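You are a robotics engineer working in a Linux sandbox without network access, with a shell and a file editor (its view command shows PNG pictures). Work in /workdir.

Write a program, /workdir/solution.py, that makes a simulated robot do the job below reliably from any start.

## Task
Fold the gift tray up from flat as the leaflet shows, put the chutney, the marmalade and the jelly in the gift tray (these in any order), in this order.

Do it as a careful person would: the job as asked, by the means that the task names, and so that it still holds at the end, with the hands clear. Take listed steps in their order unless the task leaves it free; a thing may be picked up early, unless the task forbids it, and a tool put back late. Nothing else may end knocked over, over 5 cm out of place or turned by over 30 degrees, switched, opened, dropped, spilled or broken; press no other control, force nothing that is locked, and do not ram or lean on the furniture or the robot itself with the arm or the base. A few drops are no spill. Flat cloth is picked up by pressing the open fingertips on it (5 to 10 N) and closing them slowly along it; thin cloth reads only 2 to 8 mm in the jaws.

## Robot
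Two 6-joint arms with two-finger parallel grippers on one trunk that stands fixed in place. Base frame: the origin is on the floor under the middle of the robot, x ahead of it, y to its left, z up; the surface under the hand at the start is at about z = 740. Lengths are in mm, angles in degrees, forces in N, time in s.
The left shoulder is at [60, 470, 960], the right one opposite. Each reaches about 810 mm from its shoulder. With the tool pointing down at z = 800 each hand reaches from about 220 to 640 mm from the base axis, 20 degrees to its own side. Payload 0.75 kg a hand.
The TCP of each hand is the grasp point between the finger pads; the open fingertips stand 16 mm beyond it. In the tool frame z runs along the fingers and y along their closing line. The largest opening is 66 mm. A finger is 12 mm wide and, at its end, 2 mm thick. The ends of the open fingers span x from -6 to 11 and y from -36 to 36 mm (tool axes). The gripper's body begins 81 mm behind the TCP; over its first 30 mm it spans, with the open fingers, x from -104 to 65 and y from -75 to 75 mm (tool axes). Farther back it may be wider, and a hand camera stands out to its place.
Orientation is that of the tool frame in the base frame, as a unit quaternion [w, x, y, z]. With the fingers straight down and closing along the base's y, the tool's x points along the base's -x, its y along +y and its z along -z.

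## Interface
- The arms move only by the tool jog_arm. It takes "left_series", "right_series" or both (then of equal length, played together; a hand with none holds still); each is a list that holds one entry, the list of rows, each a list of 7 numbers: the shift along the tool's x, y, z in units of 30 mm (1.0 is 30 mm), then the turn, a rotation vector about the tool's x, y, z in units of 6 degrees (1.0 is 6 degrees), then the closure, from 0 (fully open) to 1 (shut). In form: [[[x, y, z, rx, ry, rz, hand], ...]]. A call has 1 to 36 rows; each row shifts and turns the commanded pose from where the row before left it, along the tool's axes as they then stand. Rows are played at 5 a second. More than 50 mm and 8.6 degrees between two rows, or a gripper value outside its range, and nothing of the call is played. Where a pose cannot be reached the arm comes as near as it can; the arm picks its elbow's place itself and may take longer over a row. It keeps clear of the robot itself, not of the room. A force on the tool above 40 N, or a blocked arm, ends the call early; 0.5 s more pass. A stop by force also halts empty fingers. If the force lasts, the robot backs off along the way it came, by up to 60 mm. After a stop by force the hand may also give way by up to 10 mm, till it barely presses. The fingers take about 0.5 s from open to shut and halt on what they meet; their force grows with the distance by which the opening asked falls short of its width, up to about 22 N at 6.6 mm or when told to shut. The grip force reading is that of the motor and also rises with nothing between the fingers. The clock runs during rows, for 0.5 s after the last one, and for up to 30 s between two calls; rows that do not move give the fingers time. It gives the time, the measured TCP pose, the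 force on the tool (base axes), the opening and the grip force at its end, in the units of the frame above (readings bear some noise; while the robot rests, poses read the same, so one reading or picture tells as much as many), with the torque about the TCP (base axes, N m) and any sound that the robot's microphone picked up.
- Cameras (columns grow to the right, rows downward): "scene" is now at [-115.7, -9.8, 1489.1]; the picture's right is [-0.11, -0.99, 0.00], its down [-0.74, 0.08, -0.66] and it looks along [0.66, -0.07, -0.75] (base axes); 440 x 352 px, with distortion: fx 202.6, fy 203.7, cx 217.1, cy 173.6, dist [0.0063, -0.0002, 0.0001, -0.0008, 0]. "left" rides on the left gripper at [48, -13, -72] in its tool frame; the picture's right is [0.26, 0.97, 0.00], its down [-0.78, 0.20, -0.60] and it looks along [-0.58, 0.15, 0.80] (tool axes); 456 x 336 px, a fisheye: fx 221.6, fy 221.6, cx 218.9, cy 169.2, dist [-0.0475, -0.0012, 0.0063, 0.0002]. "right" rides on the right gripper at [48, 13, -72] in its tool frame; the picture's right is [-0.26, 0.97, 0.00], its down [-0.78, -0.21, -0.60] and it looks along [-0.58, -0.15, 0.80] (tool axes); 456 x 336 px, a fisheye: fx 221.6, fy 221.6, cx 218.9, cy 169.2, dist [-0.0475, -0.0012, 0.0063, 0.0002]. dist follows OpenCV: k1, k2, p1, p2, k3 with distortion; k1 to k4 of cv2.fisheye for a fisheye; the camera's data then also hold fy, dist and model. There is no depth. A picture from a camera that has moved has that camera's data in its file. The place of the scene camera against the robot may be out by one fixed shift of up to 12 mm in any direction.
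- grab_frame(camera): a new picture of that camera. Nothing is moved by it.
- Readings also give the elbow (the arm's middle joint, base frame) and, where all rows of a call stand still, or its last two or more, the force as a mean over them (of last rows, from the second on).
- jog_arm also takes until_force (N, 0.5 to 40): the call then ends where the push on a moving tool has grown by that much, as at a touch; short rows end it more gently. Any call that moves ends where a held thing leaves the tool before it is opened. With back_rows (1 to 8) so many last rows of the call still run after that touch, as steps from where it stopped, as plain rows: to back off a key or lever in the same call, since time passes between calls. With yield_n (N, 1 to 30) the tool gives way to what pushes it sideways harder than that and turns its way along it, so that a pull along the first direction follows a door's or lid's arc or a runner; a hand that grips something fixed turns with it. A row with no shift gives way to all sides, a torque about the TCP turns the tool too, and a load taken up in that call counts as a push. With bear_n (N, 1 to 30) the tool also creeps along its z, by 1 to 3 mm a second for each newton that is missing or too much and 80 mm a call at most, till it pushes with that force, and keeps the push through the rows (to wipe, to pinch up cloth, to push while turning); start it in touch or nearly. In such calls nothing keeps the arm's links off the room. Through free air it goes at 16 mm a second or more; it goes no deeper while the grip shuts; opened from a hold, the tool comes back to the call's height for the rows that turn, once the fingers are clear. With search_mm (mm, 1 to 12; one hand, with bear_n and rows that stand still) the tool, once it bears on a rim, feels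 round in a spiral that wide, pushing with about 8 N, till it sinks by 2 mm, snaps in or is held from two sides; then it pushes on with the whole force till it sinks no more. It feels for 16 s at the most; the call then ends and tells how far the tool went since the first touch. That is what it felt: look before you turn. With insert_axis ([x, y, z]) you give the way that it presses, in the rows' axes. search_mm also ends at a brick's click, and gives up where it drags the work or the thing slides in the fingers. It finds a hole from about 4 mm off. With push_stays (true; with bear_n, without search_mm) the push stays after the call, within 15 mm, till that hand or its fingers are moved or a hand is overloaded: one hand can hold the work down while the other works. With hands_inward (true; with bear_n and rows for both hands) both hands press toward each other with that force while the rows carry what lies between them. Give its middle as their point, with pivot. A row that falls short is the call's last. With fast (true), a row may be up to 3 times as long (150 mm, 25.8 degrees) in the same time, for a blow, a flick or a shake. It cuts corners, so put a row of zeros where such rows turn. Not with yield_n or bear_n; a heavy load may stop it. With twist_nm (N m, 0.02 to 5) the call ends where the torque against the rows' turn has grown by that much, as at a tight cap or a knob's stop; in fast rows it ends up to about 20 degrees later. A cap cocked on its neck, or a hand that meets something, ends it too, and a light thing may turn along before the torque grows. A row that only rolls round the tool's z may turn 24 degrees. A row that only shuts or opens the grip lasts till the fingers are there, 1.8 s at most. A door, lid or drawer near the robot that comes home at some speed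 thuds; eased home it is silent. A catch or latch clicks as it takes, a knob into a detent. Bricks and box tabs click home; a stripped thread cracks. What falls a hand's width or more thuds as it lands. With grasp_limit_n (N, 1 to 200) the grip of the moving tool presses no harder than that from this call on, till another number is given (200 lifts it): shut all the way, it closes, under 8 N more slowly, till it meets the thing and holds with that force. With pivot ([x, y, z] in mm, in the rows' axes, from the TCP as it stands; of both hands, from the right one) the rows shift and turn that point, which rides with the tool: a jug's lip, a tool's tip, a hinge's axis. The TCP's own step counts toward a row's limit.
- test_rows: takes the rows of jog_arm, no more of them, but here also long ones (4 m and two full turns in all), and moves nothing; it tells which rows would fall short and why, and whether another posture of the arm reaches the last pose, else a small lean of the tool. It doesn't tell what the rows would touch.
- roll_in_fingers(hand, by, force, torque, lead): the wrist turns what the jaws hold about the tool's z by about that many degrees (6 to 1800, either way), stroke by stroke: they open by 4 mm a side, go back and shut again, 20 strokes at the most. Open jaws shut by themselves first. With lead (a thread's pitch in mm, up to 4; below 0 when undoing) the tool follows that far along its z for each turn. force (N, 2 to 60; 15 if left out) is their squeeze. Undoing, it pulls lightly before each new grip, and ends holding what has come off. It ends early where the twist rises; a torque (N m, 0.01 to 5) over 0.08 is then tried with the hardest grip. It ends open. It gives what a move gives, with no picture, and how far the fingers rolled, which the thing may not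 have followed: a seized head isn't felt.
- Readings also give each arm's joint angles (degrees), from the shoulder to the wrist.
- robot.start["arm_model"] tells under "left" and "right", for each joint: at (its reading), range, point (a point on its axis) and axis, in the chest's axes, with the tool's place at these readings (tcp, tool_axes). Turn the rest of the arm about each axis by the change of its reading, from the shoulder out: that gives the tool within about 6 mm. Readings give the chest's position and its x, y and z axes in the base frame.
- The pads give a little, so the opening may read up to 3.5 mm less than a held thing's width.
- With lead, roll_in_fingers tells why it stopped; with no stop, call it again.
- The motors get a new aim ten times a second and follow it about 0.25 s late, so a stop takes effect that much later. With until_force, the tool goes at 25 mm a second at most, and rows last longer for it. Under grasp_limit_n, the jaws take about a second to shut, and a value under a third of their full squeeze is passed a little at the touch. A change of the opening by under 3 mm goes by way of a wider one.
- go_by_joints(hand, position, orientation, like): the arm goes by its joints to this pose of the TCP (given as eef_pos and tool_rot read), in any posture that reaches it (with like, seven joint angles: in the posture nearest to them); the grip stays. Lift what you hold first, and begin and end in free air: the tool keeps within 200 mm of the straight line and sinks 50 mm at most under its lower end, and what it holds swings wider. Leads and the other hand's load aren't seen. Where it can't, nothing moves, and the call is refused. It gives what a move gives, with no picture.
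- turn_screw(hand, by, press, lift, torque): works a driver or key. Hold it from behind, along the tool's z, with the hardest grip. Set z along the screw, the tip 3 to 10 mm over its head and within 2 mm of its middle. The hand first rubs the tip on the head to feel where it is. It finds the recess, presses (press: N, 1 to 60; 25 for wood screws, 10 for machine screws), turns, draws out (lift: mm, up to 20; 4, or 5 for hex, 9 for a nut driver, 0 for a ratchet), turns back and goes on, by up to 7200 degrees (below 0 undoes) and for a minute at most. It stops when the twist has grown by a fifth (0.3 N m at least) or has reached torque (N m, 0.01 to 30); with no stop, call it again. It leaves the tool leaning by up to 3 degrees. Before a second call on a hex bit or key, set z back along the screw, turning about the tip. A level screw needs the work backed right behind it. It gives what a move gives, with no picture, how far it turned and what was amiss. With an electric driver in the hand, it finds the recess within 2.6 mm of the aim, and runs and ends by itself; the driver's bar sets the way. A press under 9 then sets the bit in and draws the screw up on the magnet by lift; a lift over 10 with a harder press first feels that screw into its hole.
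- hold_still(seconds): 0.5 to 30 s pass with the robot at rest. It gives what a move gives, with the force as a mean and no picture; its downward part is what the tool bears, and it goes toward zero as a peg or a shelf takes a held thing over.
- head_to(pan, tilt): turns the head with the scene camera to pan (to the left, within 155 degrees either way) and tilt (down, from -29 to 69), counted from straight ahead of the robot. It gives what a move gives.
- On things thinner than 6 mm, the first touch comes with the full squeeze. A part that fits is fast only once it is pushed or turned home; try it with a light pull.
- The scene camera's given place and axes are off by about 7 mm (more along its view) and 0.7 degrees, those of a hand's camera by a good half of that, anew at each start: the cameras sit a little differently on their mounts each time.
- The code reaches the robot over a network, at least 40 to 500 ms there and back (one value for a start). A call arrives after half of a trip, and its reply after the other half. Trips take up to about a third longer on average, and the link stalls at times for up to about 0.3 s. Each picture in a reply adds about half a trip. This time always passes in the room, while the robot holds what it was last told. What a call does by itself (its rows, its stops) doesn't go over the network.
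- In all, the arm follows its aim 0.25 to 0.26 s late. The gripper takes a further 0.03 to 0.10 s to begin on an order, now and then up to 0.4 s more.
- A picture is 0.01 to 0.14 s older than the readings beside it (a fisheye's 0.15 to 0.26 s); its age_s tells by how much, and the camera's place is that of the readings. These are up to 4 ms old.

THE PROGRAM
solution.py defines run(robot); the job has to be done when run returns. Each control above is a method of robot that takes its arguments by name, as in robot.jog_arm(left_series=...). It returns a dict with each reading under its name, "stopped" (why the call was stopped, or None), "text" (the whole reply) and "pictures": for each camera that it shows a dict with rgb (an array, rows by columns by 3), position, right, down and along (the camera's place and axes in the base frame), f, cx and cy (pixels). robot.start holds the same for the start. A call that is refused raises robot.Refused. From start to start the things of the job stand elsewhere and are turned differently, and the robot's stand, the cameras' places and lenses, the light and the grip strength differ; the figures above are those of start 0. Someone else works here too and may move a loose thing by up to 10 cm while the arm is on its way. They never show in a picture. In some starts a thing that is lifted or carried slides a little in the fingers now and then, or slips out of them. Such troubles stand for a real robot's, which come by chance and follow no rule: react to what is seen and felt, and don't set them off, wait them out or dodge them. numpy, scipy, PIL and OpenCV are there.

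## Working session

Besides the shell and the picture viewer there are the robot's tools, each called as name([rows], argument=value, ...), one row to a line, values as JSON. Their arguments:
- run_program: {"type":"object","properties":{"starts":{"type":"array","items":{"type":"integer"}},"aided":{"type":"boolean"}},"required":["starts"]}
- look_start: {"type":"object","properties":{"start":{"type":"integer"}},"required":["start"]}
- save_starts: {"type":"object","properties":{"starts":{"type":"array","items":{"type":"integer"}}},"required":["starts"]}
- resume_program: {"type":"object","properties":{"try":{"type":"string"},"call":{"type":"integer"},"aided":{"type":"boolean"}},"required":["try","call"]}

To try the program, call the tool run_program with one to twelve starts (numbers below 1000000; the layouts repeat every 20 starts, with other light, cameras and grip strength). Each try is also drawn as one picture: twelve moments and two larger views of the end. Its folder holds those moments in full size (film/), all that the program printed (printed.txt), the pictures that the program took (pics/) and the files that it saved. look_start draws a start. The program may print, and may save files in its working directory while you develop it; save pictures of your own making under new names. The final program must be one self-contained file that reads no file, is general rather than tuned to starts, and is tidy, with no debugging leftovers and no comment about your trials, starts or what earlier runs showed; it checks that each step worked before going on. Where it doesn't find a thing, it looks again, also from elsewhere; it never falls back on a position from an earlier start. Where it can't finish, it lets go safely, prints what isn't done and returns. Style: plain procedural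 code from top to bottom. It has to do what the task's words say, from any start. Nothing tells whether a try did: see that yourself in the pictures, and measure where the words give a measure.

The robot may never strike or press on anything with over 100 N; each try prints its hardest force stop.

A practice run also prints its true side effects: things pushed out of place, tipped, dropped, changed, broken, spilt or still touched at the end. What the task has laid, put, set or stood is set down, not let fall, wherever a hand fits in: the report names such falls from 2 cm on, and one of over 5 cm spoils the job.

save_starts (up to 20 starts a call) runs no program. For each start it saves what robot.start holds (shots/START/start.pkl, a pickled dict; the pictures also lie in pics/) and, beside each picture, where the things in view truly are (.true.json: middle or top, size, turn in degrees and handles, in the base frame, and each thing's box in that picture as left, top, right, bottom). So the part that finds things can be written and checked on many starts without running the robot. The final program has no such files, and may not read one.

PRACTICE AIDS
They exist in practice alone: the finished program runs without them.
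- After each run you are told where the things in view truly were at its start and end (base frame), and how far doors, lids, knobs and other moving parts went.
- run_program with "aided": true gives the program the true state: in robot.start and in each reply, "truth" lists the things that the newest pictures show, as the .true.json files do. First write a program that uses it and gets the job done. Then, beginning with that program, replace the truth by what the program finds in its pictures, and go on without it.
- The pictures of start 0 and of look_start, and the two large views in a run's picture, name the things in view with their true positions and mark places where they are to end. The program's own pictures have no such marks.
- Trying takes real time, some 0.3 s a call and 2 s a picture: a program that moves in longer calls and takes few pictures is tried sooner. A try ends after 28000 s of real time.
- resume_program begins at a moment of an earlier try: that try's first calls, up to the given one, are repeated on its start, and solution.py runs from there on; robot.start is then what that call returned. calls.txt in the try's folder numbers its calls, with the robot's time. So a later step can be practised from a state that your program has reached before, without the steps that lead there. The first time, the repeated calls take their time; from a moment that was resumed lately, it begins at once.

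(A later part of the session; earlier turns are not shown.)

run_program(starts=[109,111,142,143,144,145,146,147,148,150,154,156], aided=true)

```text
start 109: the program ran to its end; ended at 915 s after 366 calls; force stops 1, the hardest at 40 N; side effects: none; picture: runs/043_start109/film.png
truly, at the start (base frame, mm): gift tray middle [414.0, -152.0, 741.0], turned -87.0 degrees; chutney middle [370.0, 199.0, 771.0], turned -56.0 degrees; gift tray inside top [418.0, -152.0, 743.0], turned -87.0 degrees; marmalade middle [429.0, -459.0, 771.0], turned -95.0 degrees; jelly middle [551.0, -465.0, 771.0], turned -159.0 degrees; gift tray right front ear middle [341.0, -300.0, 741.0], turned to 0.0 degrees (shut 90.0, open 0.0); gift tray right inner wall middle [424.0, -347.0, 741.0], turned to -0.0 degrees (shut 90.0, open 0.0); gift tray right wall top middle [423.0, -322.0, 741.0], turned to -0.0 degrees (shut 90.0, open 0.0); gift tray right outer wall middle [421.0, -296.0, 741.0], turned to 0.0 degrees (shut 90.0, open 0.0); gift tray right back ear middle [502.0, -291.0, 741.0], turned to -0.0 degrees (shut 90.0, open 0.0); gift tray left front ear middle [326.0, -14.0, 741.0], turned to -0.0 degrees (shut 90.0, open 0.0); gift tray front wall middle [332.0, -157.0, 741.0], turned to -0.0 degrees (shut 90.0, open 0.0); gift tray left wall top middle [404.0, 17.0, 741.0], turned to -0.0 degrees (shut 90.0, open 0.0); gift tray left inner wall middle [403.0, 42.0, 741.0], turned to -0.0 degrees (shut 90.0, open 0.0); gift tray left outer wall middle [406.0, -9.0, 741.0], turned to 0.0 degrees (shut 90.0, open 0.0); gift tray left back ear middle [486.0, -5.0, 741.0], turned to 0.0 degrees (shut 90.0, open 0.0)
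truly, at the end (base frame, mm): gift tray middle [394.0, 13.0, 741.0], turned -86.0 degrees; chutney middle [390.0, 81.0, 774.0], turned -65.0 degrees; gift tray inside top [398.0, 14.0, 743.0], turned -86.0 degrees; marmalade middle [398.0, 15.0, 774.0], turned -42.0 degrees; jelly middle [404.0, -54.0, 774.0], turned -109.0 degrees; gift tray left wall top middle [385.0, 131.0, 786.0], turned to 92.8 degrees (shut 90.0, open 0.0); gift tray left front ear middle [351.0, 128.0, 763.0], turned to 89.5 degrees (shut 90.0, open 0.0); gift tray left outer wall middle [385.0, 134.0, 764.0], turned to 89.3 degrees (shut 90.0, open 0.0); gift tray left inner wall middle [385.0, 127.0, 764.0], turned to 86.3 degrees (shut 90.0, open 0.0); gift tray right wall top middle [402.0, -104.0, 787.0], turned to 89.0 degrees (shut 90.0, open 0.0); gift tray right outer wall middle [402.0, -107.0, 764.0], turned to 89.3 degrees (shut 90.0, open 0.0); gift tray right inner wall middle [402.0, -100.0, 764.0], turned to 90.1 degrees (shut 90.0, open 0.0); gift tray right back ear middle [437.0, -101.0, 764.0], turned to 89.5 degrees (shut 90.0, open 0.0)
truly, parts that move: gift tray right front ear turns from 90 (shut) to 0 (open) degrees: 0 at the start, -76.1 to 169.5 on the way, 89.5 at the end; gift tray right inner wall turns from 90 (shut) to 0 (open) degrees: -0 at the start, -0 to 109.2 on the way, 90.1 at the end; gift tray right wall top turns from 90 (shut) to 0 (open) degrees: -0 at the start, -0 to 98.5 on the way, 89 at the end; gift tray right outer wall turns from 90 (shut) to 0 (open) degrees: 0 at the start, -0.1 to 90.5 on the way, 89.3 at the end; gift tray right back ear turns from 90 (shut) to 0 (open) degrees: -0 at the start, -71.7 to 172 on the way, 89.5 at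 the end; gift tray left front ear turns from 90 (shut) to 0 (open) degrees: -0 at the start, -76.1 to 168 on the way, 89.5 at the end; gift tray front wall turns from 90 (shut) to 0 (open) degrees: -0 at the start, -0 to 160.2 on the way, 88.8 at the end; gift tray left wall top turns from 90 (shut) to 0 (open) degrees: -0 at the start, -0.3 to 98.7 on the way, 92.8 at the end
fold the right ears in: stopped in row 25 (right hand): the force on the tool passed its limit at 40 N (the re
The tray is folded and holds the three jars.

start 111: the program ran to its end; ended at 753 s after 294 calls; force stops 0; side effects: none; picture: runs/043_start111/film.png
truly, at the start (base frame, mm): gift tray middle [455.0, 53.0, 741.0], turned -81.0 degrees; chutney middle [309.0, 114.0, 771.0], turned 47.0 degrees; gift tray inside top [459.0, 53.0, 743.0], turned -81.0 degrees; marmalade middle [392.0, -318.0, 771.0], turned 77.0 degrees; jelly middle [393.0, -455.0, 771.0], turned -56.0 degrees; gift tray front wall middle [375.0, 40.0, 741.0], turned to -0.0 degrees (shut 90.0, open 0.0); gift tray left front ear middle [354.0, 181.0, 741.0], turned to -0.0 degrees (shut 90.0, open 0.0); gift tray right front ear middle [398.0, -101.0, 741.0], turned to 0.0 degrees (shut 90.0, open 0.0); gift tray left outer wall middle [433.0, 194.0, 741.0], turned to 0.0 degrees (shut 90.0, open 0.0); gift tray left wall top middle [429.0, 220.0, 741.0], turned to -0.0 degrees (shut 90.0, open 0.0); gift tray back wall middle [536.0, 65.0, 741.0], turned to -0.0 degrees (shut 90.0, open 0.0); gift tray right outer wall middle [478.0, -89.0, 741.0], turned to 0.0 degrees (shut 90.0, open 0.0); gift tray left inner wall middle [425.0, 245.0, 741.0], turned to -0.0 degrees (shut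 90.0, open 0.0); gift tray right wall top middle [482.0, -115.0, 741.0], turned to -0.0 degrees (shut 90.0, open 0.0); gift tray right inner wall middle [486.0, -140.0, 741.0], turned to -0.0 degrees (shut 90.0, open 0.0); gift tray left back ear middle [513.0, 206.0, 741.0], turned to 0.0 degrees (shut 90.0, open 0.0)
truly, at the end (base frame, mm): gift tray middle [398.0, 4.0, 741.0], turned -88.0 degrees; chutney middle [397.0, 69.0, 774.0], turned 38.0 degrees; gift tray inside top [402.0, 4.0, 743.0], turned -88.0 degrees; marmalade middle [404.0, 5.0, 774.0], turned 107.0 degrees; jelly middle [405.0, -65.0, 774.0], turned -8.0 degrees; gift tray left wall top middle [393.0, 121.0, 786.0], turned to 89.3 degrees (shut 90.0, open 0.0); gift tray right wall top middle [403.0, -114.0, 787.0], turned to 88.9 degrees (shut 90.0, open 0.0); gift tray left outer wall middle [393.0, 124.0, 764.0], turned to 89.3 degrees (shut 90.0, open 0.0); gift tray right outer wall middle [403.0, -117.0, 764.0], turned to 89.3 degrees (shut 90.0, open 0.0); gift tray left inner wall middle [393.0, 117.0, 764.0], turned to 89.8 degrees (shut 90.0, open 0.0); gift tray right inner wall middle [402.0, -110.0, 764.0], turned to 90.2 degrees (shut 90.0, open 0.0); gift tray left back ear middle [428.0, 123.0, 764.0], turned to 89.5 degrees (shut 90.0, open 0.0); gift tray right back ear middle [438.0, -113.0, 764.0], turned to 89.5 degrees (shut 90.0, open 0.0)
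truly, parts that move: gift tray front wall turns from 90 (shut) to 0 (open) degrees: -0 at the start, -0 to 160.6 on the way, 89.3 at the end; gift tray left front ear turns from 90 (shut) to 0 (open) degrees: -0 at the start, -77.5 to 167.8 on the way, 89.5 at the end; gift tray right front ear turns from 90 (shut) to 0 (open) degrees: 0 at the start, -77.5 to 161.8 on the way, 89.5 at the end; gift tray left outer wall turns from 90 (shut) to 0 (open) degrees: 0 at the start, 0 to 90.5 on the way, 89.3 at the end; gift tray left wall top turns from 90 (shut) to 0 (open) degrees: -0 at the start, -0 to 89.4 on the way, 89.3 at the end; gift tray back wall turns from 90 (shut) to 0 (open) degrees: -0 at the start, -0 to 160.1 on the way, 85.9 at the end; gift tray right outer wall turns from 90 (shut) to 0 (open) degrees: 0 at the start, -0.1 to 90 on the way, 89.3 at the end; gift tray left inner wall turns from 90 (shut) to 0 (open) degrees: -0 at the start, -0 to 109.9 on the way, 89.8 at the end
The tray is folded and holds the three jars.

start 142: the program ran to its end; ended at 823 s after 335 calls; force stops 0; side effects: none; picture: runs/043_start142/film.png
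truly, at the start (base frame, mm): gift tray middle [406.0, 103.0, 741.0], turned -109.0 degrees; chutney middle [321.0, 324.0, 771.0], turned -19.0 degrees; gift tray inside top [410.0, 102.0, 743.0], turned -109.0 degrees; marmalade middle [570.0, 15.0, 771.0], turned 26.0 degrees; jelly middle [348.0, -236.0, 771.0], turned -138.0 degrees; gift tray right inner wall middle [342.0, -81.0, 741.0], turned to -0.0 degrees (shut 90.0, open 0.0); gift tray right wall top middle [351.0, -57.0, 741.0], turned to -0.0 degrees (shut 90.0, open 0.0); gift tray right outer wall middle [359.0, -33.0, 741.0], turned to 0.0 degrees (shut 90.0, open 0.0); gift tray right back ear middle [435.0, -58.0, 741.0], turned to -0.0 degrees (shut 90.0, open 0.0); gift tray right front ear middle [283.0, -6.0, 741.0], turned to 0.0 degrees (shut 90.0, open 0.0); gift tray front wall middle [329.0, 130.0, 741.0], turned to -0.0 degrees (shut 90.0, open 0.0); gift tray left front ear middle [377.0, 264.0, 741.0], turned to -0.0 degrees (shut 90.0, open 0.0); gift tray left outer wall middle [453.0, 239.0, 741.0], turned to 0.0 degrees (shut 90.0, open 0.0); gift tray left wall top middle [461.0, 263.0, 741.0], turned to -0.0 degrees (shut 90.0, open 0.0); gift tray left inner wall middle [470.0, 287.0, 741.0], turned to -0.0 degrees (shut 90.0, open 0.0); gift tray back wall middle [483.0, 76.0, 741.0], turned to -0.0 degrees (shut 90.0, open 0.0)
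truly, at the end (base frame, mm): gift tray middle [380.0, 13.0, 741.0], turned -95.0 degrees; chutney middle [389.0, 79.0, 774.0], turned -55.0 degrees; gift tray inside top [384.0, 12.0, 743.0], turned -95.0 degrees; marmalade middle [378.0, 13.0, 774.0], turned 81.0 degrees; jelly middle [375.0, -52.0, 774.0], turned -124.0 degrees; gift tray left wall top middle [390.0, 130.0, 786.0], turned to 91.2 degrees (shut 90.0, open 0.0); gift tray left outer wall middle [391.0, 133.0, 764.0], turned to 89.3 degrees (shut 90.0, open 0.0); gift tray left inner wall middle [390.0, 126.0, 764.0], turned to 87.9 degrees (shut 90.0, open 0.0); gift tray right wall top middle [370.0, -105.0, 786.0], turned to 89.4 degrees (shut 90.0, open 0.0); gift tray right outer wall middle [370.0, -108.0, 764.0], turned to 89.3 degrees (shut 90.0, open 0.0); gift tray right inner wall middle [370.0, -101.0, 764.0], turned to 89.7 degrees (shut 90.0, open 0.0); gift tray right back ear middle [405.0, -108.0, 764.0], turned to 89.5 degrees (shut 90.0, open 0.0)
truly, parts that move: gift tray right inner wall turns from 90 (shut) to 0 (open) degrees: -0 at the start, -0 to 110.3 on the way, 89.7 at the end; gift tray right wall top turns from 90 (shut) to 0 (open) degrees: -0 at the start, -0.2 to 98.4 on the way, 89.4 at the end; gift tray right outer wall turns from 90 (shut) to 0 (open) degrees: 0 at the start, -0.1 to 90 on the way, 89.3 at the end; gift tray right back ear turns from 90 (shut) to 0 (open) degrees: -0 at the start, -76.6 to 172 on the way, 89.5 at the end; gift tray right front ear turns from 90 (shut) to 0 (open) degrees: 0 at the start, -75.2 to 165 on the way, 89.5 at the end; gift tray front wall turns from 90 (shut) to 0 (open) degrees: -0 at the start, -0 to 159.9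 on the way, 89.2 at the end; gift tray left front ear turns from 90 (shut) to 0 (open) degrees: -0 at the start, -75.2 to 172 on the way, 89.5 at the end; gift tray left outer wall turns from 90 (shut) to 0 (open) degrees: 0 at the start, 0 to 90.6 on the way, 89.3 at the end
The tray is folded and holds the three jars.

start 143: the program ran to its end; ended at 827 s after 336 calls; force stops 0; side effects: none; picture: runs/043_start143/film.png
truly, at the start (base frame, mm): gift tray middle [407.0, -40.0, 741.0], turned 117.0 degrees; chutney middle [294.0, 260.0, 771.0], turned 179.0 degrees; gift tray inside top [403.0, -41.0, 743.0], turned 117.0 degrees; marmalade middle [399.0, -308.0, 771.0], turned -144.0 degrees; jelly middle [621.0, -388.0, 771.0], turned 175.0 degrees; gift tray left inner wall middle [495.0, -213.0, 741.0], turned to -0.0 degrees (shut 90.0, open 0.0); gift tray left back ear middle [400.0, -203.0, 741.0], turned to 0.0 degrees (shut 90.0, open 0.0); gift tray left wall top middle [483.0, -191.0, 741.0], turned to -0.0 degrees (shut 90.0, open 0.0); gift tray left outer wall middle [472.0, -168.0, 741.0], turned to 0.0 degrees (shut 90.0, open 0.0); gift tray right back ear middle [271.0, 52.0, 741.0], turned to -0.0 degrees (shut 90.0, open 0.0); gift tray right wall top middle [330.0, 112.0, 741.0], turned to -0.0 degrees (shut 90.0, open 0.0); gift tray right outer wall middle [342.0, 88.0, 741.0], turned to 0.0 degrees (shut 90.0, open 0.0); gift tray right inner wall middle [319.0, 134.0, 741.0], turned to -0.0 degrees (shut 90.0, open 0.0); gift tray right front ear middle [414.0, 124.0, 741.0], turned to 0.0 degrees (shut 90.0, open 0.0); gift tray left front ear middle [543.0, -131.0, 741.0], turned to -0.0 degrees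 (shut 90.0, open 0.0); gift tray back wall middle [334.0, -76.0, 741.0], turned to -0.0 degrees (shut 90.0, open 0.0)
truly, at the end (base frame, mm): gift tray middle [382.0, 6.0, 741.0], turned 96.0 degrees; chutney middle [379.0, 72.0, 774.0], turned 167.0 degrees; gift tray inside top [378.0, 6.0, 743.0], turned 96.0 degrees; marmalade middle [379.0, 10.0, 774.0], turned -117.0 degrees; jelly middle [386.0, -61.0, 774.0], turned -142.0 degrees; gift tray right wall top middle [370.0, 123.0, 786.0], turned to 90.9 degrees (shut 90.0, open 0.0); gift tray right outer wall middle [370.0, 126.0, 764.0], turned to 89.3 degrees (shut 90.0, open 0.0); gift tray right inner wall middle [370.0, 119.0, 764.0], turned to 88.2 degrees (shut 90.0, open 0.0); gift tray left wall top middle [393.0, -111.0, 786.0], turned to 90.9 degrees (shut 90.0, open 0.0); gift tray left back ear middle [360.0, -114.0, 763.0], turned to 89.5 degrees (shut 90.0, open 0.0); gift tray left outer wall middle [394.0, -115.0, 764.0], turned to 89.3 degrees (shut 90.0, open 0.0); gift tray left inner wall middle [393.0, -107.0, 764.0], turned to 88.2 degrees (shut 90.0, open 0.0); gift tray left front ear middle [428.0, -108.0, 764.0], turned to 89.5 degrees (shut 90.0, open 0.0)
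truly, parts that move: gift tray left inner wall turns from 90 (shut) to 0 (open) degrees: -0 at the start, -0 to 109.8 on the way, 88.2 at the end; gift tray left back ear turns from 90 (shut) to 0 (open) degrees: 0 at the start, -75.2 to 167.2 on the way, 89.5 at the end; gift tray left wall top turns from 90 (shut) to 0 (open) degrees: -0 at the start, -0 to 98.5 on the way, 90.9 at the end; gift tray left outer wall turns from 90 (shut) to 0 (open) degrees: 0 at the start, 0 to 90.6 on the way, 89.3 at the end; gift tray right back ear turns from 90 (shut) to 0 (open) degrees: -0 at the start, -75.2 to 171.8 on the way, 89.5 at the end; gift tray right wall top turns from 90 (shut) to 0 (open) degrees: -0 at the start, -0 to 99.1 on the way, 90.9 at the end; gift tray right outer wall turns from 90 (shut) to 0 (open) degrees: 0 at the start, 0 to 90.6 on the way, 89.3 at the end; gift tray right inner wall turns from 90 (shut) to 0 (open) degrees: -0 at the start, -0 to 109.2 on the way, 88.2 at the end
The tray is folded and holds the three jars.

start 144: the program ran to its end; ended at 824 s after 318 calls; force stops 0; side effects: none; picture: runs/043_start144/film.png
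truly, at the start (base frame, mm): gift tray middle [472.0, -29.0, 741.0], turned 74.0 degrees; chutney middle [328.0, 214.0, 771.0], turned 34.0 degrees; gift tray inside top [468.0, -27.0, 743.0], turned 74.0 degrees; marmalade middle [350.0, -242.0, 771.0], turned -160.0 degrees; jelly middle [558.0, -338.0, 771.0], turned -43.0 degrees; gift tray left back ear middle [356.0, -145.0, 741.0], turned to 0.0 degrees (shut 90.0, open 0.0); gift tray left wall top middle [426.0, -192.0, 741.0], turned to -0.0 degrees (shut 90.0, open 0.0); gift tray left inner wall middle [420.0, -216.0, 741.0], turned to -0.0 degrees (shut 90.0, open 0.0); gift tray left outer wall middle [433.0, -167.0, 741.0], turned to 0.0 degrees (shut 90.0, open 0.0); gift tray back wall middle [393.0, -7.0, 741.0], turned to -0.0 degrees (shut 90.0, open 0.0); gift tray right back ear middle [433.0, 131.0, 741.0], turned to -0.0 degrees (shut 90.0, open 0.0); gift tray left front ear middle [511.0, -188.0, 741.0], turned to -0.0 degrees (shut 90.0, open 0.0); gift tray right outer wall middle [510.0, 110.0, 741.0], turned to 0.0 degrees (shut 90.0, open 0.0); gift tray right wall top middle [517.0, 135.0, 741.0], turned to -0.0 degrees (shut 90.0, open 0.0); gift tray right inner wall middle [524.0, 159.0, 741.0], turned to -0.0 degrees (shut 90.0, open 0.0); gift tray front wall middle [551.0, -50.0, 741.0], turned to -0.0 degrees (shut 90.0, open 0.0)
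truly, at the end (base frame, mm): gift tray middle [398.0, -2.0, 741.0], turned 85.0 degrees; chutney middle [407.0, 64.0, 774.0], turned 13.0 degrees; gift tray inside top [394.0, -2.0, 743.0], turned 85.0 degrees; marmalade middle [394.0, -70.0, 774.0], turned -154.0 degrees; jelly middle [400.0, -3.0, 774.0], turned -5.0 degrees; gift tray left wall top middle [386.0, -119.0, 787.0], turned to 88.7 degrees (shut 90.0, open 0.0); gift tray right wall top middle [409.0, 115.0, 786.0], turned to 89.8 degrees (shut 90.0, open 0.0); gift tray right back ear middle [375.0, 118.0, 763.0], turned to 89.5 degrees (shut 90.0, open 0.0); gift tray left outer wall middle [386.0, -123.0, 764.0], turned to 89.3 degrees (shut 90.0, open 0.0); gift tray right outer wall middle [409.0, 118.0, 764.0], turned to 89.3 degrees (shut 90.0, open 0.0); gift tray left inner wall middle [387.0, -116.0, 765.0], turned to 90.4 degrees (shut 90.0, open 0.0); gift tray right inner wall middle [408.0, 111.0, 764.0], turned to 89.3 degrees (shut 90.0, open 0.0); gift tray left front ear middle [421.0, -123.0, 764.0], turned to 89.5 degrees (shut 90.0, open 0.0); gift tray right front ear middle [443.0, 112.0, 764.0], turned to 89.5 degrees (shut 90.0, open 0.0)
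truly, parts that move: gift tray left back ear turns from 90 (shut) to 0 (open) degrees: 0 at the start, -75.4 to 160.2 on the way, 89.5 at the end; gift tray left wall top turns from 90 (shut) to 0 (open) degrees: -0 at the start, -0 to 98.9 on the way, 88.7 at the end; gift tray left inner wall turns from 90 (shut) to 0 (open) degrees: -0 at the start, -0 to 102.4 on the way, 90.4 at the end; gift tray left outer wall turns from 90 (shut) to 0 (open) degrees: 0 at the start, 0 to 90.6 on the way, 89.3 at the end; gift tray back wall turns from 90 (shut) to 0 (open) degrees: -0 at the start, -0 to 160 on the way, 88.9 at the end; gift tray right back ear turns from 90 (shut) to 0 (open) degrees: -0 at the start, -75.4 to 171 on the way, 89.5 at the end; gift tray left front ear turns from 90 (shut) to 0 (open) degrees: -0 at the start, -73.5 to 172 on the way, 89.5 at the end; gift tray right outer wall turns from 90 (shut) to 0 (open) degrees: 0 at the start, 0 to 90.6 on the way, 89.3 at the end
The tray is folded and holds the three jars.

start 145: the program ran to its end; ended at 844 s after 358 calls; force stops 0; side effects: none; picture: runs/043_start145/film.png
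truly, at the start (base frame, mm): gift tray middle [503.0, 22.0, 741.0], turned -79.0 degrees; chutney middle [574.0, 400.0, 771.0], turned 115.0 degrees; gift tray inside top [507.0, 23.0, 743.0], turned -79.0 degrees; marmalade middle [320.0, 33.0, 771.0], turned 25.0 degrees; jelly middle [353.0, -216.0, 771.0], turned -105.0 degrees; gift tray left front ear middle [396.0, 146.0, 741.0], turned to -0.0 degrees (shut 90.0, open 0.0); gift tray left wall top middle [469.0, 188.0, 741.0], turned to -0.0 degrees (shut 90.0, open 0.0); gift tray left inner wall middle [464.0, 213.0, 741.0], turned to -0.0 degrees (shut 90.0, open 0.0); gift tray left outer wall middle [475.0, 162.0, 741.0], turned to 0.0 degrees (shut 90.0, open 0.0); gift tray left back ear middle [553.0, 178.0, 741.0], turned to 0.0 degrees (shut 90.0, open 0.0); gift tray front wall middle [423.0, 6.0, 741.0], turned to -0.0 degrees (shut 90.0, open 0.0); gift tray right front ear middle [452.0, -134.0, 741.0], turned to 0.0 degrees (shut 90.0, open 0.0); gift tray back wall middle [583.0, 38.0, 741.0], turned to -0.0 degrees (shut 90.0, open 0.0); gift tray right outer wall middle [531.0, -119.0, 741.0], turned to 0.0 degrees (shut 90.0, open 0.0); gift tray right wall top middle [536.0, -144.0, 741.0], turned to -0.0 degrees (shut 90.0, open 0.0); gift tray right inner wall middle [541.0, -169.0, 741.0], turned to -0.0 degrees (shut 90.0, open 0.0)
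truly, at the end (base frame, mm): gift tray middle [411.0, 12.0, 741.0], turned -88.0 degrees; chutney middle [410.0, 82.0, 774.0], turned 61.0 degrees; gift tray inside top [415.0, 12.0, 743.0], turned -88.0 degrees; marmalade middle [412.0, 15.0, 774.0], turned 48.0 degrees; jelly middle [414.0, -55.0, 774.0], turned -101.0 degrees; gift tray left wall top middle [408.0, 130.0, 786.0], turned to 90.3 degrees (shut 90.0, open 0.0); gift tray left front ear middle [374.0, 129.0, 763.0], turned to 89.5 degrees (shut 90.0, open 0.0); gift tray left outer wall middle [407.0, 133.0, 764.0], turned to 89.3 degrees (shut 90.0, open 0.0); gift tray left inner wall middle [408.0, 126.0, 764.0], turned to 88.8 degrees (shut 90.0, open 0.0); gift tray right wall top middle [415.0, -105.0, 786.0], turned to 90.0 degrees (shut 90.0, open 0.0); gift tray right outer wall middle [415.0, -109.0, 764.0], turned to 89.3 degrees (shut 90.0, open 0.0); gift tray right inner wall middle [414.0, -102.0, 764.0], turned to 89.1 degrees (shut 90.0, open 0.0); gift tray right back ear middle [450.0, -104.0, 765.0], turned to 89.5 degrees (shut 90.0, open 0.0)
truly, parts that move: gift tray left front ear turns from 90 (shut) to 0 (open) degrees: -0 at the start, -77.4 to 171.2 on the way, 89.5 at the end; gift tray left wall top turns from 90 (shut) to 0 (open) degrees: -0 at the start, -0 to 98.6 on the way, 90.3 at the end; gift tray left inner wall turns from 90 (shut) to 0 (open) degrees: -0 at the start, -0 to 109.4 on the way, 88.8 at the end; gift tray left outer wall turns from 90 (shut) to 0 (open) degrees: 0 at the start, 0 to 90.3 on the way, 89.3 at the end; gift tray left back ear turns from 90 (shut) to 0 (open) degrees: 0 at the start, -71.5 to 172 on the way, 89.5 at the end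; gift tray front wall turns from 90 (shut) to 0 (open) degrees: -0 at the start, -0 to 160.6 on the way, 89.2 at the end; gift tray right front ear turns from 90 (shut) to 0 (open) degrees: 0 at the start, -77.4 to 167.8 on the way, 89.5 at the end; gift tray back wall turns from 90 (shut) to 0 (open) degrees: -0 at the start, -0 to 159.4 on the way, 85.7 at the end
roll the right end in: not done yet
The tray is folded and holds the three jars.

start 146: the program ran to its end; ended at 846 s after 333 calls; force stops 0; side effects: none; picture: runs/043_start146/film.png
truly, at the start (base frame, mm): gift tray middle [388.0, 51.0, 741.0], turned 126.0 degrees; chutney middle [293.0, 298.0, 771.0], turned 166.0 degrees; gift tray inside top [385.0, 48.0, 743.0], turned 126.0 degrees; marmalade middle [549.0, -215.0, 771.0], turned 114.0 degrees; jelly middle [401.0, -390.0, 771.0], turned 1.0 degrees; gift tray left back ear middle [406.0, -112.0, 741.0], turned to 0.0 degrees (shut 90.0, open 0.0); gift tray right outer wall middle [304.0, 167.0, 741.0], turned to 0.0 degrees (shut 90.0, open 0.0); gift tray back wall middle [322.0, 3.0, 741.0], turned to -0.0 degrees (shut 90.0, open 0.0); gift tray right back ear middle [239.0, 120.0, 741.0], turned to -0.0 degrees (shut 90.0, open 0.0); gift tray right wall top middle [289.0, 188.0, 741.0], turned to -0.0 degrees (shut 90.0, open 0.0); gift tray front wall middle [454.0, 98.0, 741.0], turned to -0.0 degrees (shut 90.0, open 0.0); gift tray right front ear middle [370.0, 214.0, 741.0], turned to 0.0 degrees (shut 90.0, open 0.0); gift tray right inner wall middle [274.0, 209.0, 741.0], turned to -0.0 degrees (shut 90.0, open 0.0); gift tray left inner wall middle [502.0, -107.0, 741.0], turned to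 -0.0 degrees (shut 90.0, open 0.0); gift tray left wall top middle [487.0, -87.0, 741.0], turned to -0.0 degrees (shut 90.0, open 0.0); gift tray left outer wall middle [472.0, -66.0, 741.0], turned to 0.0 degrees (shut 90.0, open 0.0)
truly, at the end (base frame, mm): gift tray middle [397.0, 11.0, 741.0], turned 97.0 degrees; chutney middle [341.0, 374.0, 771.0], turned 180.0 degrees; gift tray inside top [393.0, 10.0, 743.0], turned 97.0 degrees; marmalade middle [540.0, -280.0, 771.0], turned 108.0 degrees; jelly middle [401.0, -390.0, 771.0], turned 1.0 degrees; gift tray left wall top middle [412.0, -106.0, 787.0], turned to 85.0 degrees (shut 90.0, open 0.0); gift tray left back ear middle [378.0, -110.0, 763.0], turned to 89.5 degrees (shut 90.0, open 0.0); gift tray left outer wall middle [412.0, -109.0, 764.0], turned to 89.4 degrees (shut 90.0, open 0.0); gift tray left inner wall middle [411.0, -102.0, 765.0], turned to 94.1 degrees (shut 90.0, open 0.0); gift tray left front ear middle [446.0, -101.0, 764.0], turned to 89.5 degrees (shut 90.0, open 0.0); gift tray back wall middle [338.0, 3.0, 764.0], turned to 89.1 degrees (shut 90.0, open 0.0); gift tray front wall middle [456.0, 18.0, 764.0], turned to 88.2 degrees (shut 90.0, open 0.0); gift tray right wall top middle [382.0, 128.0, 786.0], turned to 91.0 degrees (shut 90.0, open 0.0); gift tray right outer wall middle [381.0, 131.0, 764.0], turned to 89.3 degrees (shut 90.0, open 0.0); gift tray right back ear middle [348.0, 123.0, 763.0], turned to 89.5 degrees (shut 90.0, open 0.0); gift tray right inner wall middle [382.0, 124.0, 764.0], turned to 88.1 degrees (shut 90.0, open 0.0)
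truly, parts that move: gift tray left back ear turns from 90 (shut) to 0 (open) degrees: 0 at the start, -75 to 165.8 on the way, 89.5 at the end; gift tray right outer wall turns from 90 (shut) to 0 (open) degrees: 0 at the start, 0 to 90.1 on the way, 89.3 at the end; gift tray back wall turns from 90 (shut) to 0 (open) degrees: -0 at the start, -0 to 159.9 on the way, 89.1 at the end; gift tray right back ear turns from 90 (shut) to 0 (open) degrees: -0 at the start, -75 to 167.6 on the way, 89.5 at the end; gift tray right wall top turns from 90 (shut) to 0 (open) degrees: -0 at the start, -0 to 98 on the way, 91 at the end; gift tray front wall turns from 90 (shut) to 0 (open) degrees: -0 at the start, -0 to 159.7 on the way, 88.2 at the end; gift tray right front ear turns from 90 (shut) to 0 (open) degrees: 0 at the start, -71.6 to 172 on the way, 89.5 at the end; gift tray right inner wall turns from 90 (shut) to 0 (open) degrees: -0 at the start, -0 to 109.9 on the way, 88.1 at the end
loosen the left end: not done yet
roll the right end in: a pose is out of reach
roll the right end in: a pose is out of reach
roll the right end in: a pose is out of reach
roll the right end in: a pose is out of reach
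roll the right end in: a pose is out of reach
roll the right end in: a pose is out of reach
Stopped: could not roll the right end in. Not done: folding the tray, putting the chutney in, putting the marm

start 147: the program ran to its end; ended at 758 s after 307 calls; force stops 0; side effects: none; picture: runs/043_start147/film.png
truly, at the start (base frame, mm): gift tray middle [373.0, -82.0, 741.0], turned -87.0 degrees; chutney middle [445.0, 258.0, 771.0], turned -23.0 degrees; gift tray inside top [377.0, -82.0, 743.0], turned -87.0 degrees; marmalade middle [546.0, -201.0, 771.0], turned 76.0 degrees; jelly middle [421.0, -435.0, 771.0], turned 110.0 degrees; gift tray left outer wall middle [364.0, 61.0, 741.0], turned to 0.0 degrees (shut 90.0, open 0.0); gift tray left wall top middle [362.0, 87.0, 741.0], turned to -0.0 degrees (shut 90.0, open 0.0); gift tray left front ear middle [284.0, 56.0, 741.0], turned to -0.0 degrees (shut 90.0, open 0.0); gift tray left inner wall middle [361.0, 113.0, 741.0], turned to -0.0 degrees (shut 90.0, open 0.0); gift tray left back ear middle [444.0, 66.0, 741.0], turned to 0.0 degrees (shut 90.0, open 0.0); gift tray front wall middle [291.0, -87.0, 741.0], turned to -0.0 degrees (shut 90.0, open 0.0); gift tray back wall middle [454.0, -77.0, 741.0], turned to -0.0 degrees (shut 90.0, open 0.0); gift tray right inner wall middle [384.0, -276.0, 741.0], turned to -0.0 degrees (shut 90.0, open 0.0); gift tray right wall top middle [383.0, -251.0, 741.0], turned to -0.0 degrees (shut 90.0, open 0.0); gift tray right outer wall middle [381.0, -225.0, 741.0], turned to 0.0 degrees (shut 90.0, open 0.0); gift tray right front ear middle [301.0, -229.0, 741.0], turned to 0.0 degrees (shut 90.0, open 0.0)
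truly, at the end (base frame, mm): gift tray middle [386.0, 1.0, 741.0], turned -90.0 degrees; chutney middle [385.0, 68.0, 774.0], turned -62.0 degrees; gift tray inside top [390.0, 1.0, 743.0], turned -90.0 degrees; marmalade middle [391.0, 3.0, 774.0], turned 103.0 degrees; jelly middle [391.0, -63.0, 774.0], turned 156.0 degrees; gift tray right wall top middle [385.0, -117.0, 786.0], turned to 89.3 degrees (shut 90.0, open 0.0); gift tray left wall top middle [387.0, 118.0, 786.0], turned to 91.2 degrees (shut 90.0, open 0.0); gift tray right outer wall middle [385.0, -120.0, 764.0], turned to 89.3 degrees (shut 90.0, open 0.0); gift tray left front ear middle [353.0, 119.0, 763.0], turned to 89.5 degrees (shut 90.0, open 0.0); gift tray left outer wall middle [387.0, 122.0, 764.0], turned to 89.3 degrees (shut 90.0, open 0.0); gift tray right inner wall middle [385.0, -113.0, 764.0], turned to 89.8 degrees (shut 90.0, open 0.0); gift tray left inner wall middle [387.0, 115.0, 764.0], turned to 87.9 degrees (shut 90.0, open 0.0); gift tray right back ear middle [419.0, -117.0, 764.0], turned to 89.5 degrees (shut 90.0, open 0.0)
truly, parts that move: gift tray left outer wall turns from 90 (shut) to 0 (open) degrees: 0 at the start, -0.1 to 90.6 on the way, 89.3 at the end; gift tray left wall top turns from 90 (shut) to 0 (open) degrees: -0 at the start, -0.3 to 98.5 on the way, 91.2 at the end; gift tray left front ear turns from 90 (shut) to 0 (open) degrees: -0 at the start, -75.7 to 169 on the way, 89.5 at the end; gift tray left inner wall turns from 90 (shut) to 0 (open) degrees: -0 at the start, -0 to 107.6 on the way, 87.9 at the end; gift tray left back ear turns from 90 (shut) to 0 (open) degrees: 0 at the start, -72 to 172 on the way, 89.5 at the end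; gift tray front wall turns from 90 (shut) to 0 (open) degrees: -0 at the start, -0 to 160.1 on the way, 88.9 at the end; gift tray back wall turns from 90 (shut) to 0 (open) degrees: -0 at the start, -0 to 159.5 on the way, 88.1 at the end; gift tray right inner wall turns from 90 (shut) to 0 (open) degrees: -0 at the start, -0 to 110.1 on the way, 89.8 at the end
The tray is folded and holds the three jars.

start 148: the program ran to its end; ended at 814 s after 324 calls; force stops 0; side effects: none; picture: runs/043_start148/film.png
truly, at the start (base frame, mm): gift tray middle [487.0, -44.0, 741.0], turned 97.0 degrees; chutney middle [372.0, 349.0, 771.0], turned 8.0 degrees; gift tray inside top [483.0, -44.0, 743.0], turned 97.0 degrees; marmalade middle [537.0, -311.0, 771.0], turned 26.0 degrees; jelly middle [322.0, -186.0, 771.0], turned -89.0 degrees; gift tray right back ear middle [390.0, 88.0, 741.0], turned to -0.0 degrees (shut 90.0, open 0.0); gift tray right wall top middle [466.0, 124.0, 741.0], turned to -0.0 degrees (shut 90.0, open 0.0); gift tray right outer wall middle [469.0, 99.0, 741.0], turned to 0.0 degrees (shut 90.0, open 0.0); gift tray right inner wall middle [463.0, 150.0, 741.0], turned to -0.0 degrees (shut 90.0, open 0.0); gift tray left back ear middle [425.0, -195.0, 741.0], turned to 0.0 degrees (shut 90.0, open 0.0); gift tray back wall middle [406.0, -54.0, 741.0], turned to -0.0 degrees (shut 90.0, open 0.0); gift tray right front ear middle [549.0, 108.0, 741.0], turned to 0.0 degrees (shut 90.0, open 0.0); gift tray left outer wall middle [505.0, -186.0, 741.0], turned to 0.0 degrees (shut 90.0, open 0.0); gift tray left wall top middle [508.0, -212.0, 741.0], turned to -0.0 degrees (shut 90.0, open 0.0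); gift tray left inner wall middle [511.0, -237.0, 741.0], turned to -0.0 degrees (shut 90.0, open 0.0); gift tray front wall middle [568.0, -34.0, 741.0], turned to -0.0 degrees (shut 90.0, open 0.0)
truly, at the end (base frame, mm): gift tray middle [401.0, 8.0, 741.0], turned 92.0 degrees; chutney middle [399.0, 72.0, 774.0], turned -17.0 degrees; gift tray inside top [397.0, 8.0, 743.0], turned 92.0 degrees; marmalade middle [405.0, 8.0, 774.0], turned 61.0 degrees; jelly middle [407.0, -57.0, 774.0], turned -88.0 degrees; gift tray right wall top middle [396.0, 126.0, 786.0], turned to 92.5 degrees (shut 90.0, open 0.0); gift tray right back ear middle [363.0, 124.0, 763.0], turned to 89.5 degrees (shut 90.0, open 0.0); gift tray right outer wall middle [396.0, 129.0, 764.0], turned to 89.3 degrees (shut 90.0, open 0.0); gift tray left wall top middle [405.0, -110.0, 786.0], turned to 89.5 degrees (shut 90.0, open 0.0); gift tray right inner wall middle [396.0, 122.0, 764.0], turned to 86.6 degrees (shut 90.0, open 0.0); gift tray left outer wall middle [406.0, -113.0, 764.0], turned to 89.3 degrees (shut 90.0, open 0.0); gift tray left inner wall middle [405.0, -106.0, 764.0], turned to 89.6 degrees (shut 90.0, open 0.0); gift tray left front ear middle [440.0, -108.0, 764.0], turned to 89.5 degrees (shut 90.0, open 0.0)
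truly, parts that move: gift tray right back ear turns from 90 (shut) to 0 (open) degrees: -0 at the start, -72.8 to 168.2 on the way, 89.5 at the end; gift tray right wall top turns from 90 (shut) to 0 (open) degrees: -0 at the start, -0 to 98.4 on the way, 92.5 at the end; gift tray right outer wall turns from 90 (shut) to 0 (open) degrees: 0 at the start, 0 to 90.2 on the way, 89.3 at the end; gift tray right inner wall turns from 90 (shut) to 0 (open) degrees: -0 at the start, -0 to 109 on the way, 86.6 at the end; gift tray left back ear turns from 90 (shut) to 0 (open) degrees: 0 at the start, -72.8 to 163.4 on the way, 89.5 at the end; gift tray back wall turns from 90 (shut) to 0 (open) degrees: -0 at the start, -0 to 159.4 on the way, 89.7 at the end; gift tray right front ear turns from 90 (shut) to 0 (open) degrees: 0 at the start, -69 to 172 on the way, 89.5 at the end; gift tray left outer wall turns from 90 (shut) to 0 (open) degrees: 0 at the start, 0 to 90.4 on the way, 89.3 at the end
loosen the far wall: not done yet
The tray is folded and holds the three jars.

start 150: the program ran to its end; ended at 1080 s after 446 calls; force stops 2, the hardest at 40 N; side effects: none; picture: runs/043_start150/film.png
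truly, at the start (base frame, mm): gift tray middle [427.0, -18.0, 741.0], turned -121.0 degrees; chutney middle [395.0, 347.0, 771.0], turned 119.0 degrees; gift tray inside top [431.0, -20.0, 743.0], turned -121.0 degrees; marmalade middle [583.0, -239.0, 771.0], turned 40.0 degrees; jelly middle [357.0, -342.0, 771.0], turned 119.0 degrees; gift tray front wall middle [358.0, 25.0, 741.0], turned to -0.0 degrees (shut 90.0, open 0.0); gift tray right wall top middle [339.0, -162.0, 741.0], turned to -0.0 degrees (shut 90.0, open 0.0); gift tray right inner wall middle [326.0, -184.0, 741.0], turned to -0.0 degrees (shut 90.0, open 0.0); gift tray right outer wall middle [353.0, -140.0, 741.0], turned to 0.0 degrees (shut 90.0, open 0.0); gift tray right front ear middle [284.0, -98.0, 741.0], turned to 0.0 degrees (shut 90.0, open 0.0); gift tray right back ear middle [421.0, -181.0, 741.0], turned to -0.0 degrees (shut 90.0, open 0.0); gift tray left front ear middle [434.0, 146.0, 741.0], turned to -0.0 degrees (shut 90.0, open 0.0); gift tray left outer wall middle [502.0, 105.0, 741.0], turned to 0.0 degrees (shut 90.0, open 0.0); gift tray back wall middle [497.0, -60.0, 741.0], turned to -0.0 degrees (shut 90.0, open 0.0); gift tray left wall top middle [516.0, 127.0, 741.0], turned to -0.0 degrees (shut 90.0, open 0.0); gift tray left inner wall middle [529.0, 149.0, 741.0], turned to -0.0 degrees (shut 90.0, open 0.0)
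truly, at the end (base frame, mm): gift tray middle [389.0, 7.0, 741.0], turned -91.0 degrees; chutney middle [390.0, 74.0, 774.0], turned 89.0 degrees; gift tray inside top [393.0, 7.0, 743.0], turned -91.0 degrees; marmalade middle [387.0, 6.0, 774.0], turned 71.0 degrees; jelly middle [392.0, -60.0, 774.0], turned 161.0 degrees; gift tray left wall top middle [391.0, 125.0, 786.0], turned to 91.3 degrees (shut 90.0, open 0.0); gift tray left front ear middle [358.0, 125.0, 763.0], turned to 89.5 degrees (shut 90.0, open 0.0); gift tray right wall top middle [387.0, -111.0, 786.0], turned to 92.5 degrees (shut 90.0, open 0.0); gift tray left outer wall middle [391.0, 128.0, 764.0], turned to 89.3 degrees (shut 90.0, open 0.0); gift tray left inner wall middle [391.0, 121.0, 764.0], turned to 87.8 degrees (shut 90.0, open 0.0); gift tray right outer wall middle [386.0, -114.0, 764.0], turned to 89.3 degrees (shut 90.0, open 0.0); gift tray right inner wall middle [387.0, -107.0, 764.0], turned to 86.6 degrees (shut 90.0, open 0.0); gift tray left back ear middle [426.0, 124.0, 764.0], turned to 89.5 degrees (shut 90.0, open 0.0); gift tray right back ear middle [421.0, -111.0, 764.0], turned to 89.5 degrees (shut 90.0, open 0.0)
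truly, parts that move: gift tray front wall turns from 90 (shut) to 0 (open) degrees: -0 at the start, -0 to 159.4 on the way, 89.7 at the end; gift tray right wall top turns from 90 (shut) to 0 (open) degrees: -0 at the start, -0.1 to 98.7 on the way, 92.5 at the end; gift tray right inner wall turns from 90 (shut) to 0 (open) degrees: -0 at the start, -0 to 110 on the way, 86.6 at the end; gift tray right outer wall turns from 90 (shut) to 0 (open) degrees: 0 at the start, 0 to 90.5 on the way, 89.3 at the end; gift tray right front ear turns from 90 (shut) to 0 (open) degrees: 0 at the start, -72.7 to 162.3 on the way, 89.5 at the end; gift tray right back ear turns from 90 (shut) to 0 (open) degrees: -0 at the start, -56.6 to 172 on the way, 89.5 at the end; gift tray left front ear turns from 90 (shut) to 0 (open) degrees: -0 at the start, -72.7 to 171.7 on the way, 89.5 at the end; gift tray left outer wall turns from 90 (shut) to 0 (open) degrees: 0 at the start, -1.2 to 90.6 on the way, 89.3 at the end
raise the far wall: not done yet
raise the far wall: stopped in row 19 (right hand): the force on the tool passed its limit at 40 N (the readin
fold the left ears in: stopped in row 23 (left hand): the force on the tool passed its limit at 40 N (the read
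The tray is folded and holds the three jars.

start 154: the program ran to its end; ended at 1606 s after 642 calls; force stops 1, the hardest at 40 N; side effects: none; picture: runs/043_start154/film.png
truly, at the start (base frame, mm): gift tray middle [491.0, -179.0, 741.0], turned -80.0 degrees; chutney middle [434.0, 73.0, 771.0], turned 75.0 degrees; gift tray inside top [495.0, -178.0, 743.0], turned -80.0 degrees; marmalade middle [345.0, -353.0, 771.0], turned 4.0 degrees; jelly middle [288.0, -150.0, 771.0], turned -35.0 degrees; gift tray left front ear middle [388.0, -52.0, 741.0], turned to -0.0 degrees (shut 90.0, open 0.0); gift tray left inner wall middle [458.0, 13.0, 741.0], turned to -0.0 degrees (shut 90.0, open 0.0); gift tray left wall top middle [462.0, -12.0, 741.0], turned to -0.0 degrees (shut 90.0, open 0.0); gift tray left outer wall middle [467.0, -37.0, 741.0], turned to 0.0 degrees (shut 90.0, open 0.0); gift tray front wall middle [411.0, -193.0, 741.0], turned to -0.0 degrees (shut 90.0, open 0.0); gift tray right front ear middle [436.0, -333.0, 741.0], turned to 0.0 degrees (shut 90.0, open 0.0); gift tray right inner wall middle [524.0, -371.0, 741.0], turned to -0.0 degrees (shut 90.0, open 0.0); gift tray right wall top middle [520.0, -346.0, 741.0], turned to -0.0 degrees (shut 90.0, open 0.0); gift tray right outer wall middle [516.0, -320.0, 741.0], turned to 0.0 degrees (shut 90.0, open 0.0); gift tray left back ear middle [546.0, -24.0, 741.0], turned to 0.0 degrees (shut 90.0, open 0.0); gift tray right back ear middle [595.0, -306.0, 741.0], turned to -0.0 degrees (shut 90.0, open 0.0)
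truly, at the end (base frame, mm): gift tray middle [392.0, 12.0, 741.0], turned -91.0 degrees; chutney middle [578.0, 285.0, 771.0], turned 102.0 degrees; gift tray inside top [396.0, 12.0, 743.0], turned -91.0 degrees; marmalade middle [280.0, -347.0, 771.0], turned 4.0 degrees; jelly middle [486.0, 302.0, 771.0], turned -47.0 degrees; gift tray right inner wall middle [390.0, -182.0, 743.0], turned to -0.1 degrees (shut 90.0, open 0.0); gift tray left wall top middle [394.0, 130.0, 787.0], turned to 85.4 degrees (shut 90.0, open 0.0); gift tray left outer wall middle [394.0, 133.0, 764.0], turned to 89.3 degrees (shut 90.0, open 0.0); gift tray right wall top middle [390.0, -157.0, 742.0], turned to -0.1 degrees (shut 90.0, open 0.0); gift tray left inner wall middle [394.0, 126.0, 765.0], turned to 93.6 degrees (shut 90.0, open 0.0); gift tray right outer wall middle [390.0, -131.0, 742.0], turned to 0.9 degrees (shut 90.0, open 0.0); gift tray right front ear middle [356.0, -106.0, 764.0], turned to 85.8 degrees (shut 90.0, open 0.0); gift tray right back ear middle [426.0, -106.0, 764.0], turned to 89.6 degrees (shut 90.0, open 0.0)
truly, parts that move: gift tray left front ear turns from 90 (shut) to 0 (open) degrees: -0 at the start, -76.6 to 172 on the way, 89.5 at the end; gift tray left inner wall turns from 90 (shut) to 0 (open) degrees: -0 at the start, -0 to 102 on the way, 93.6 at the end; gift tray left wall top turns from 90 (shut) to 0 (open) degrees: -0 at the start, -0.2 to 98.4 on the way, 85.4 at the end; gift tray left outer wall turns from 90 (shut) to 0 (open) degrees: 0 at the start, 0 to 90.6 on the way, 89.3 at the end; gift tray front wall turns from 90 (shut) to 0 (open) degrees: -0 at the start, -0 to 160.3 on the way, 86.3 at the end;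 gift tray right front ear turns from 90 (shut) to 0 (open) degrees: 0 at the start, -76.6 to 166.1 on the way, 85.8 at the end; gift tray right inner wall turns from 90 (shut) to 0 (open) degrees: -0 at the start, -0.1 to -0 on the way, -0.1 at the end; gift tray right wall top turns from 90 (shut) to 0 (open) degrees: -0 at the start, -0.1 to 0.1 on the way, -0.1 at the end
roll the left end in: not done yet
roll the left end in: not done yet
roll the left end in: stopped in row 4 (right hand): the force on the tool passed its limit at 40 N (the readi
roll the left end in: not done yet
roll the left end in: not done yet
roll the left end in: there is no room to fold the tray
Stopped: could not roll the left end in. Not done: folding the tray, putting the chutney in, putting the marma

start 156: the program ran to its end; ended at 82 s after 50 calls; force stops 0; side effects: none; picture: runs/043_start156/film.png
truly, at the start (base frame, mm): gift tray middle [479.0, -100.0, 741.0], turned -90.0 degrees; chutney middle [476.0, 433.0, 771.0], turned 82.0 degrees; gift tray inside top [483.0, -100.0, 743.0], turned -90.0 degrees; marmalade middle [663.0, -235.0, 771.0], turned 56.0 degrees; jelly middle [519.0, -344.0, 771.0], turned 169.0 degrees; gift tray left front ear middle [399.0, 43.0, 741.0], turned to -0.0 degrees (shut 90.0, open 0.0); gift tray right front ear middle [398.0, -243.0, 741.0], turned to 0.0 degrees (shut 90.0, open 0.0); gift tray left inner wall middle [480.0, 94.0, 741.0], turned to -0.0 degrees (shut 90.0, open 0.0); gift tray left wall top middle [479.0, 69.0, 741.0], turned to -0.0 degrees (shut 90.0, open 0.0); gift tray left outer wall middle [479.0, 43.0, 741.0], turned to 0.0 degrees (shut 90.0, open 0.0); gift tray front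 wall middle [397.0, -100.0, 741.0], turned to -0.0 degrees (shut 90.0, open 0.0); gift tray right outer wall middle [478.0, -244.0, 741.0], turned to 0.0 degrees (shut 90.0, open 0.0); gift tray right wall top middle [478.0, -270.0, 741.0], turned to -0.0 degrees (shut 90.0, open 0.0); gift tray right inner wall middle [478.0, -295.0, 741.0], turned to -0.0 degrees (shut 90.0, open 0.0); gift tray left back ear middle [560.0, 42.0, 741.0], turned to 0.0 degrees (shut 90.0, open 0.0); gift tray right back ear middle [558.0, -244.0, 741.0], turned to -0.0 degrees (shut 90.0, open 0.0)
truly, at the end (base frame, mm): gift tray middle [479.0, -100.0, 741.0], turned -90.0 degrees; chutney middle [476.0, 433.0, 771.0], turned 82.0 degrees; gift tray inside top [483.0, -100.0, 743.0], turned -90.0 degrees; marmalade middle [663.0, -235.0, 771.0], turned 56.0 degrees; jelly middle [519.0, -344.0, 771.0], turned 169.0 degrees; gift tray right front ear middle [398.0, -243.0, 741.0], turned to 0.0 degrees (shut 90.0, open 0.0); gift tray right inner wall middle [478.0, -295.0, 741.0], turned to -0.0 degrees (shut 90.0, open 0.0); gift tray right wall top middle [478.0, -270.0, 741.0], turned to -0.0 degrees (shut 90.0, open 0.0); gift tray right outer wall middle [478.0, -244.0, 741.0], turned to 0.0 degrees (shut 90.0, open 0.0); gift tray right back ear middle [558.0, -244.0, 741.0], turned to -0.0 degrees (shut 90.0, open 0.0); gift tray front wall middle [397.0, -100.0, 741.0], turned to -0.0 degrees (shut 90.0, open 0.0); gift tray left inner wall middle [480.0, 94.0, 741.0], turned to -0.0 degrees (shut 90.0, open 0.0)
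truly, parts that move: gift tray left front ear turns from 90 (shut) to 0 (open) degrees: -0 at the start, -0 to -0 on the way, -0 at the end; gift tray right front ear turns from 90 (shut) to 0 (open) degrees: 0 at the start, 0 to 0 on the way, 0 at the end; gift tray left inner wall turns from 90 (shut) to 0 (open) degrees: -0 at the start, -0 to -0 on the way, -0 at the end; gift tray left wall top turns from 90 (shut) to 0 (open) degrees: -0 at the start, -0 to -0 on the way, -0 at the end; gift tray left outer wall turns from 90 (shut) to 0 (open) degrees: 0 at the start, 0 to 0 on the way, 0 at the end; gift tray front wall turns from 90 (shut) to 0 (open) degrees: -0 at the start, -0 to -0 on the way, -0 at the end; gift tray right outer wall turns from 90 (shut) to 0 (open) degrees: 0 at the start, 0 to 0 on the way, 0 at the end; gift tray right wall top turns from 90 (shut) to 0 (open) degrees: -0 at the start, -0 to -0 on the way, -0 at the end
loosen the far wall: there is no free place for the jelly
loosen the far wall: there is no free place for the jelly
loosen the far wall: there is no free place for the jelly
loosen the far wall: there is no free place for the jelly
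loosen the far wall: there is no free place for the jelly
loosen the far wall: there is no free place for the jelly
Stopped: could not loosen the far wall. Not done: folding the tray, putting the chutney in, putting the marmal
```

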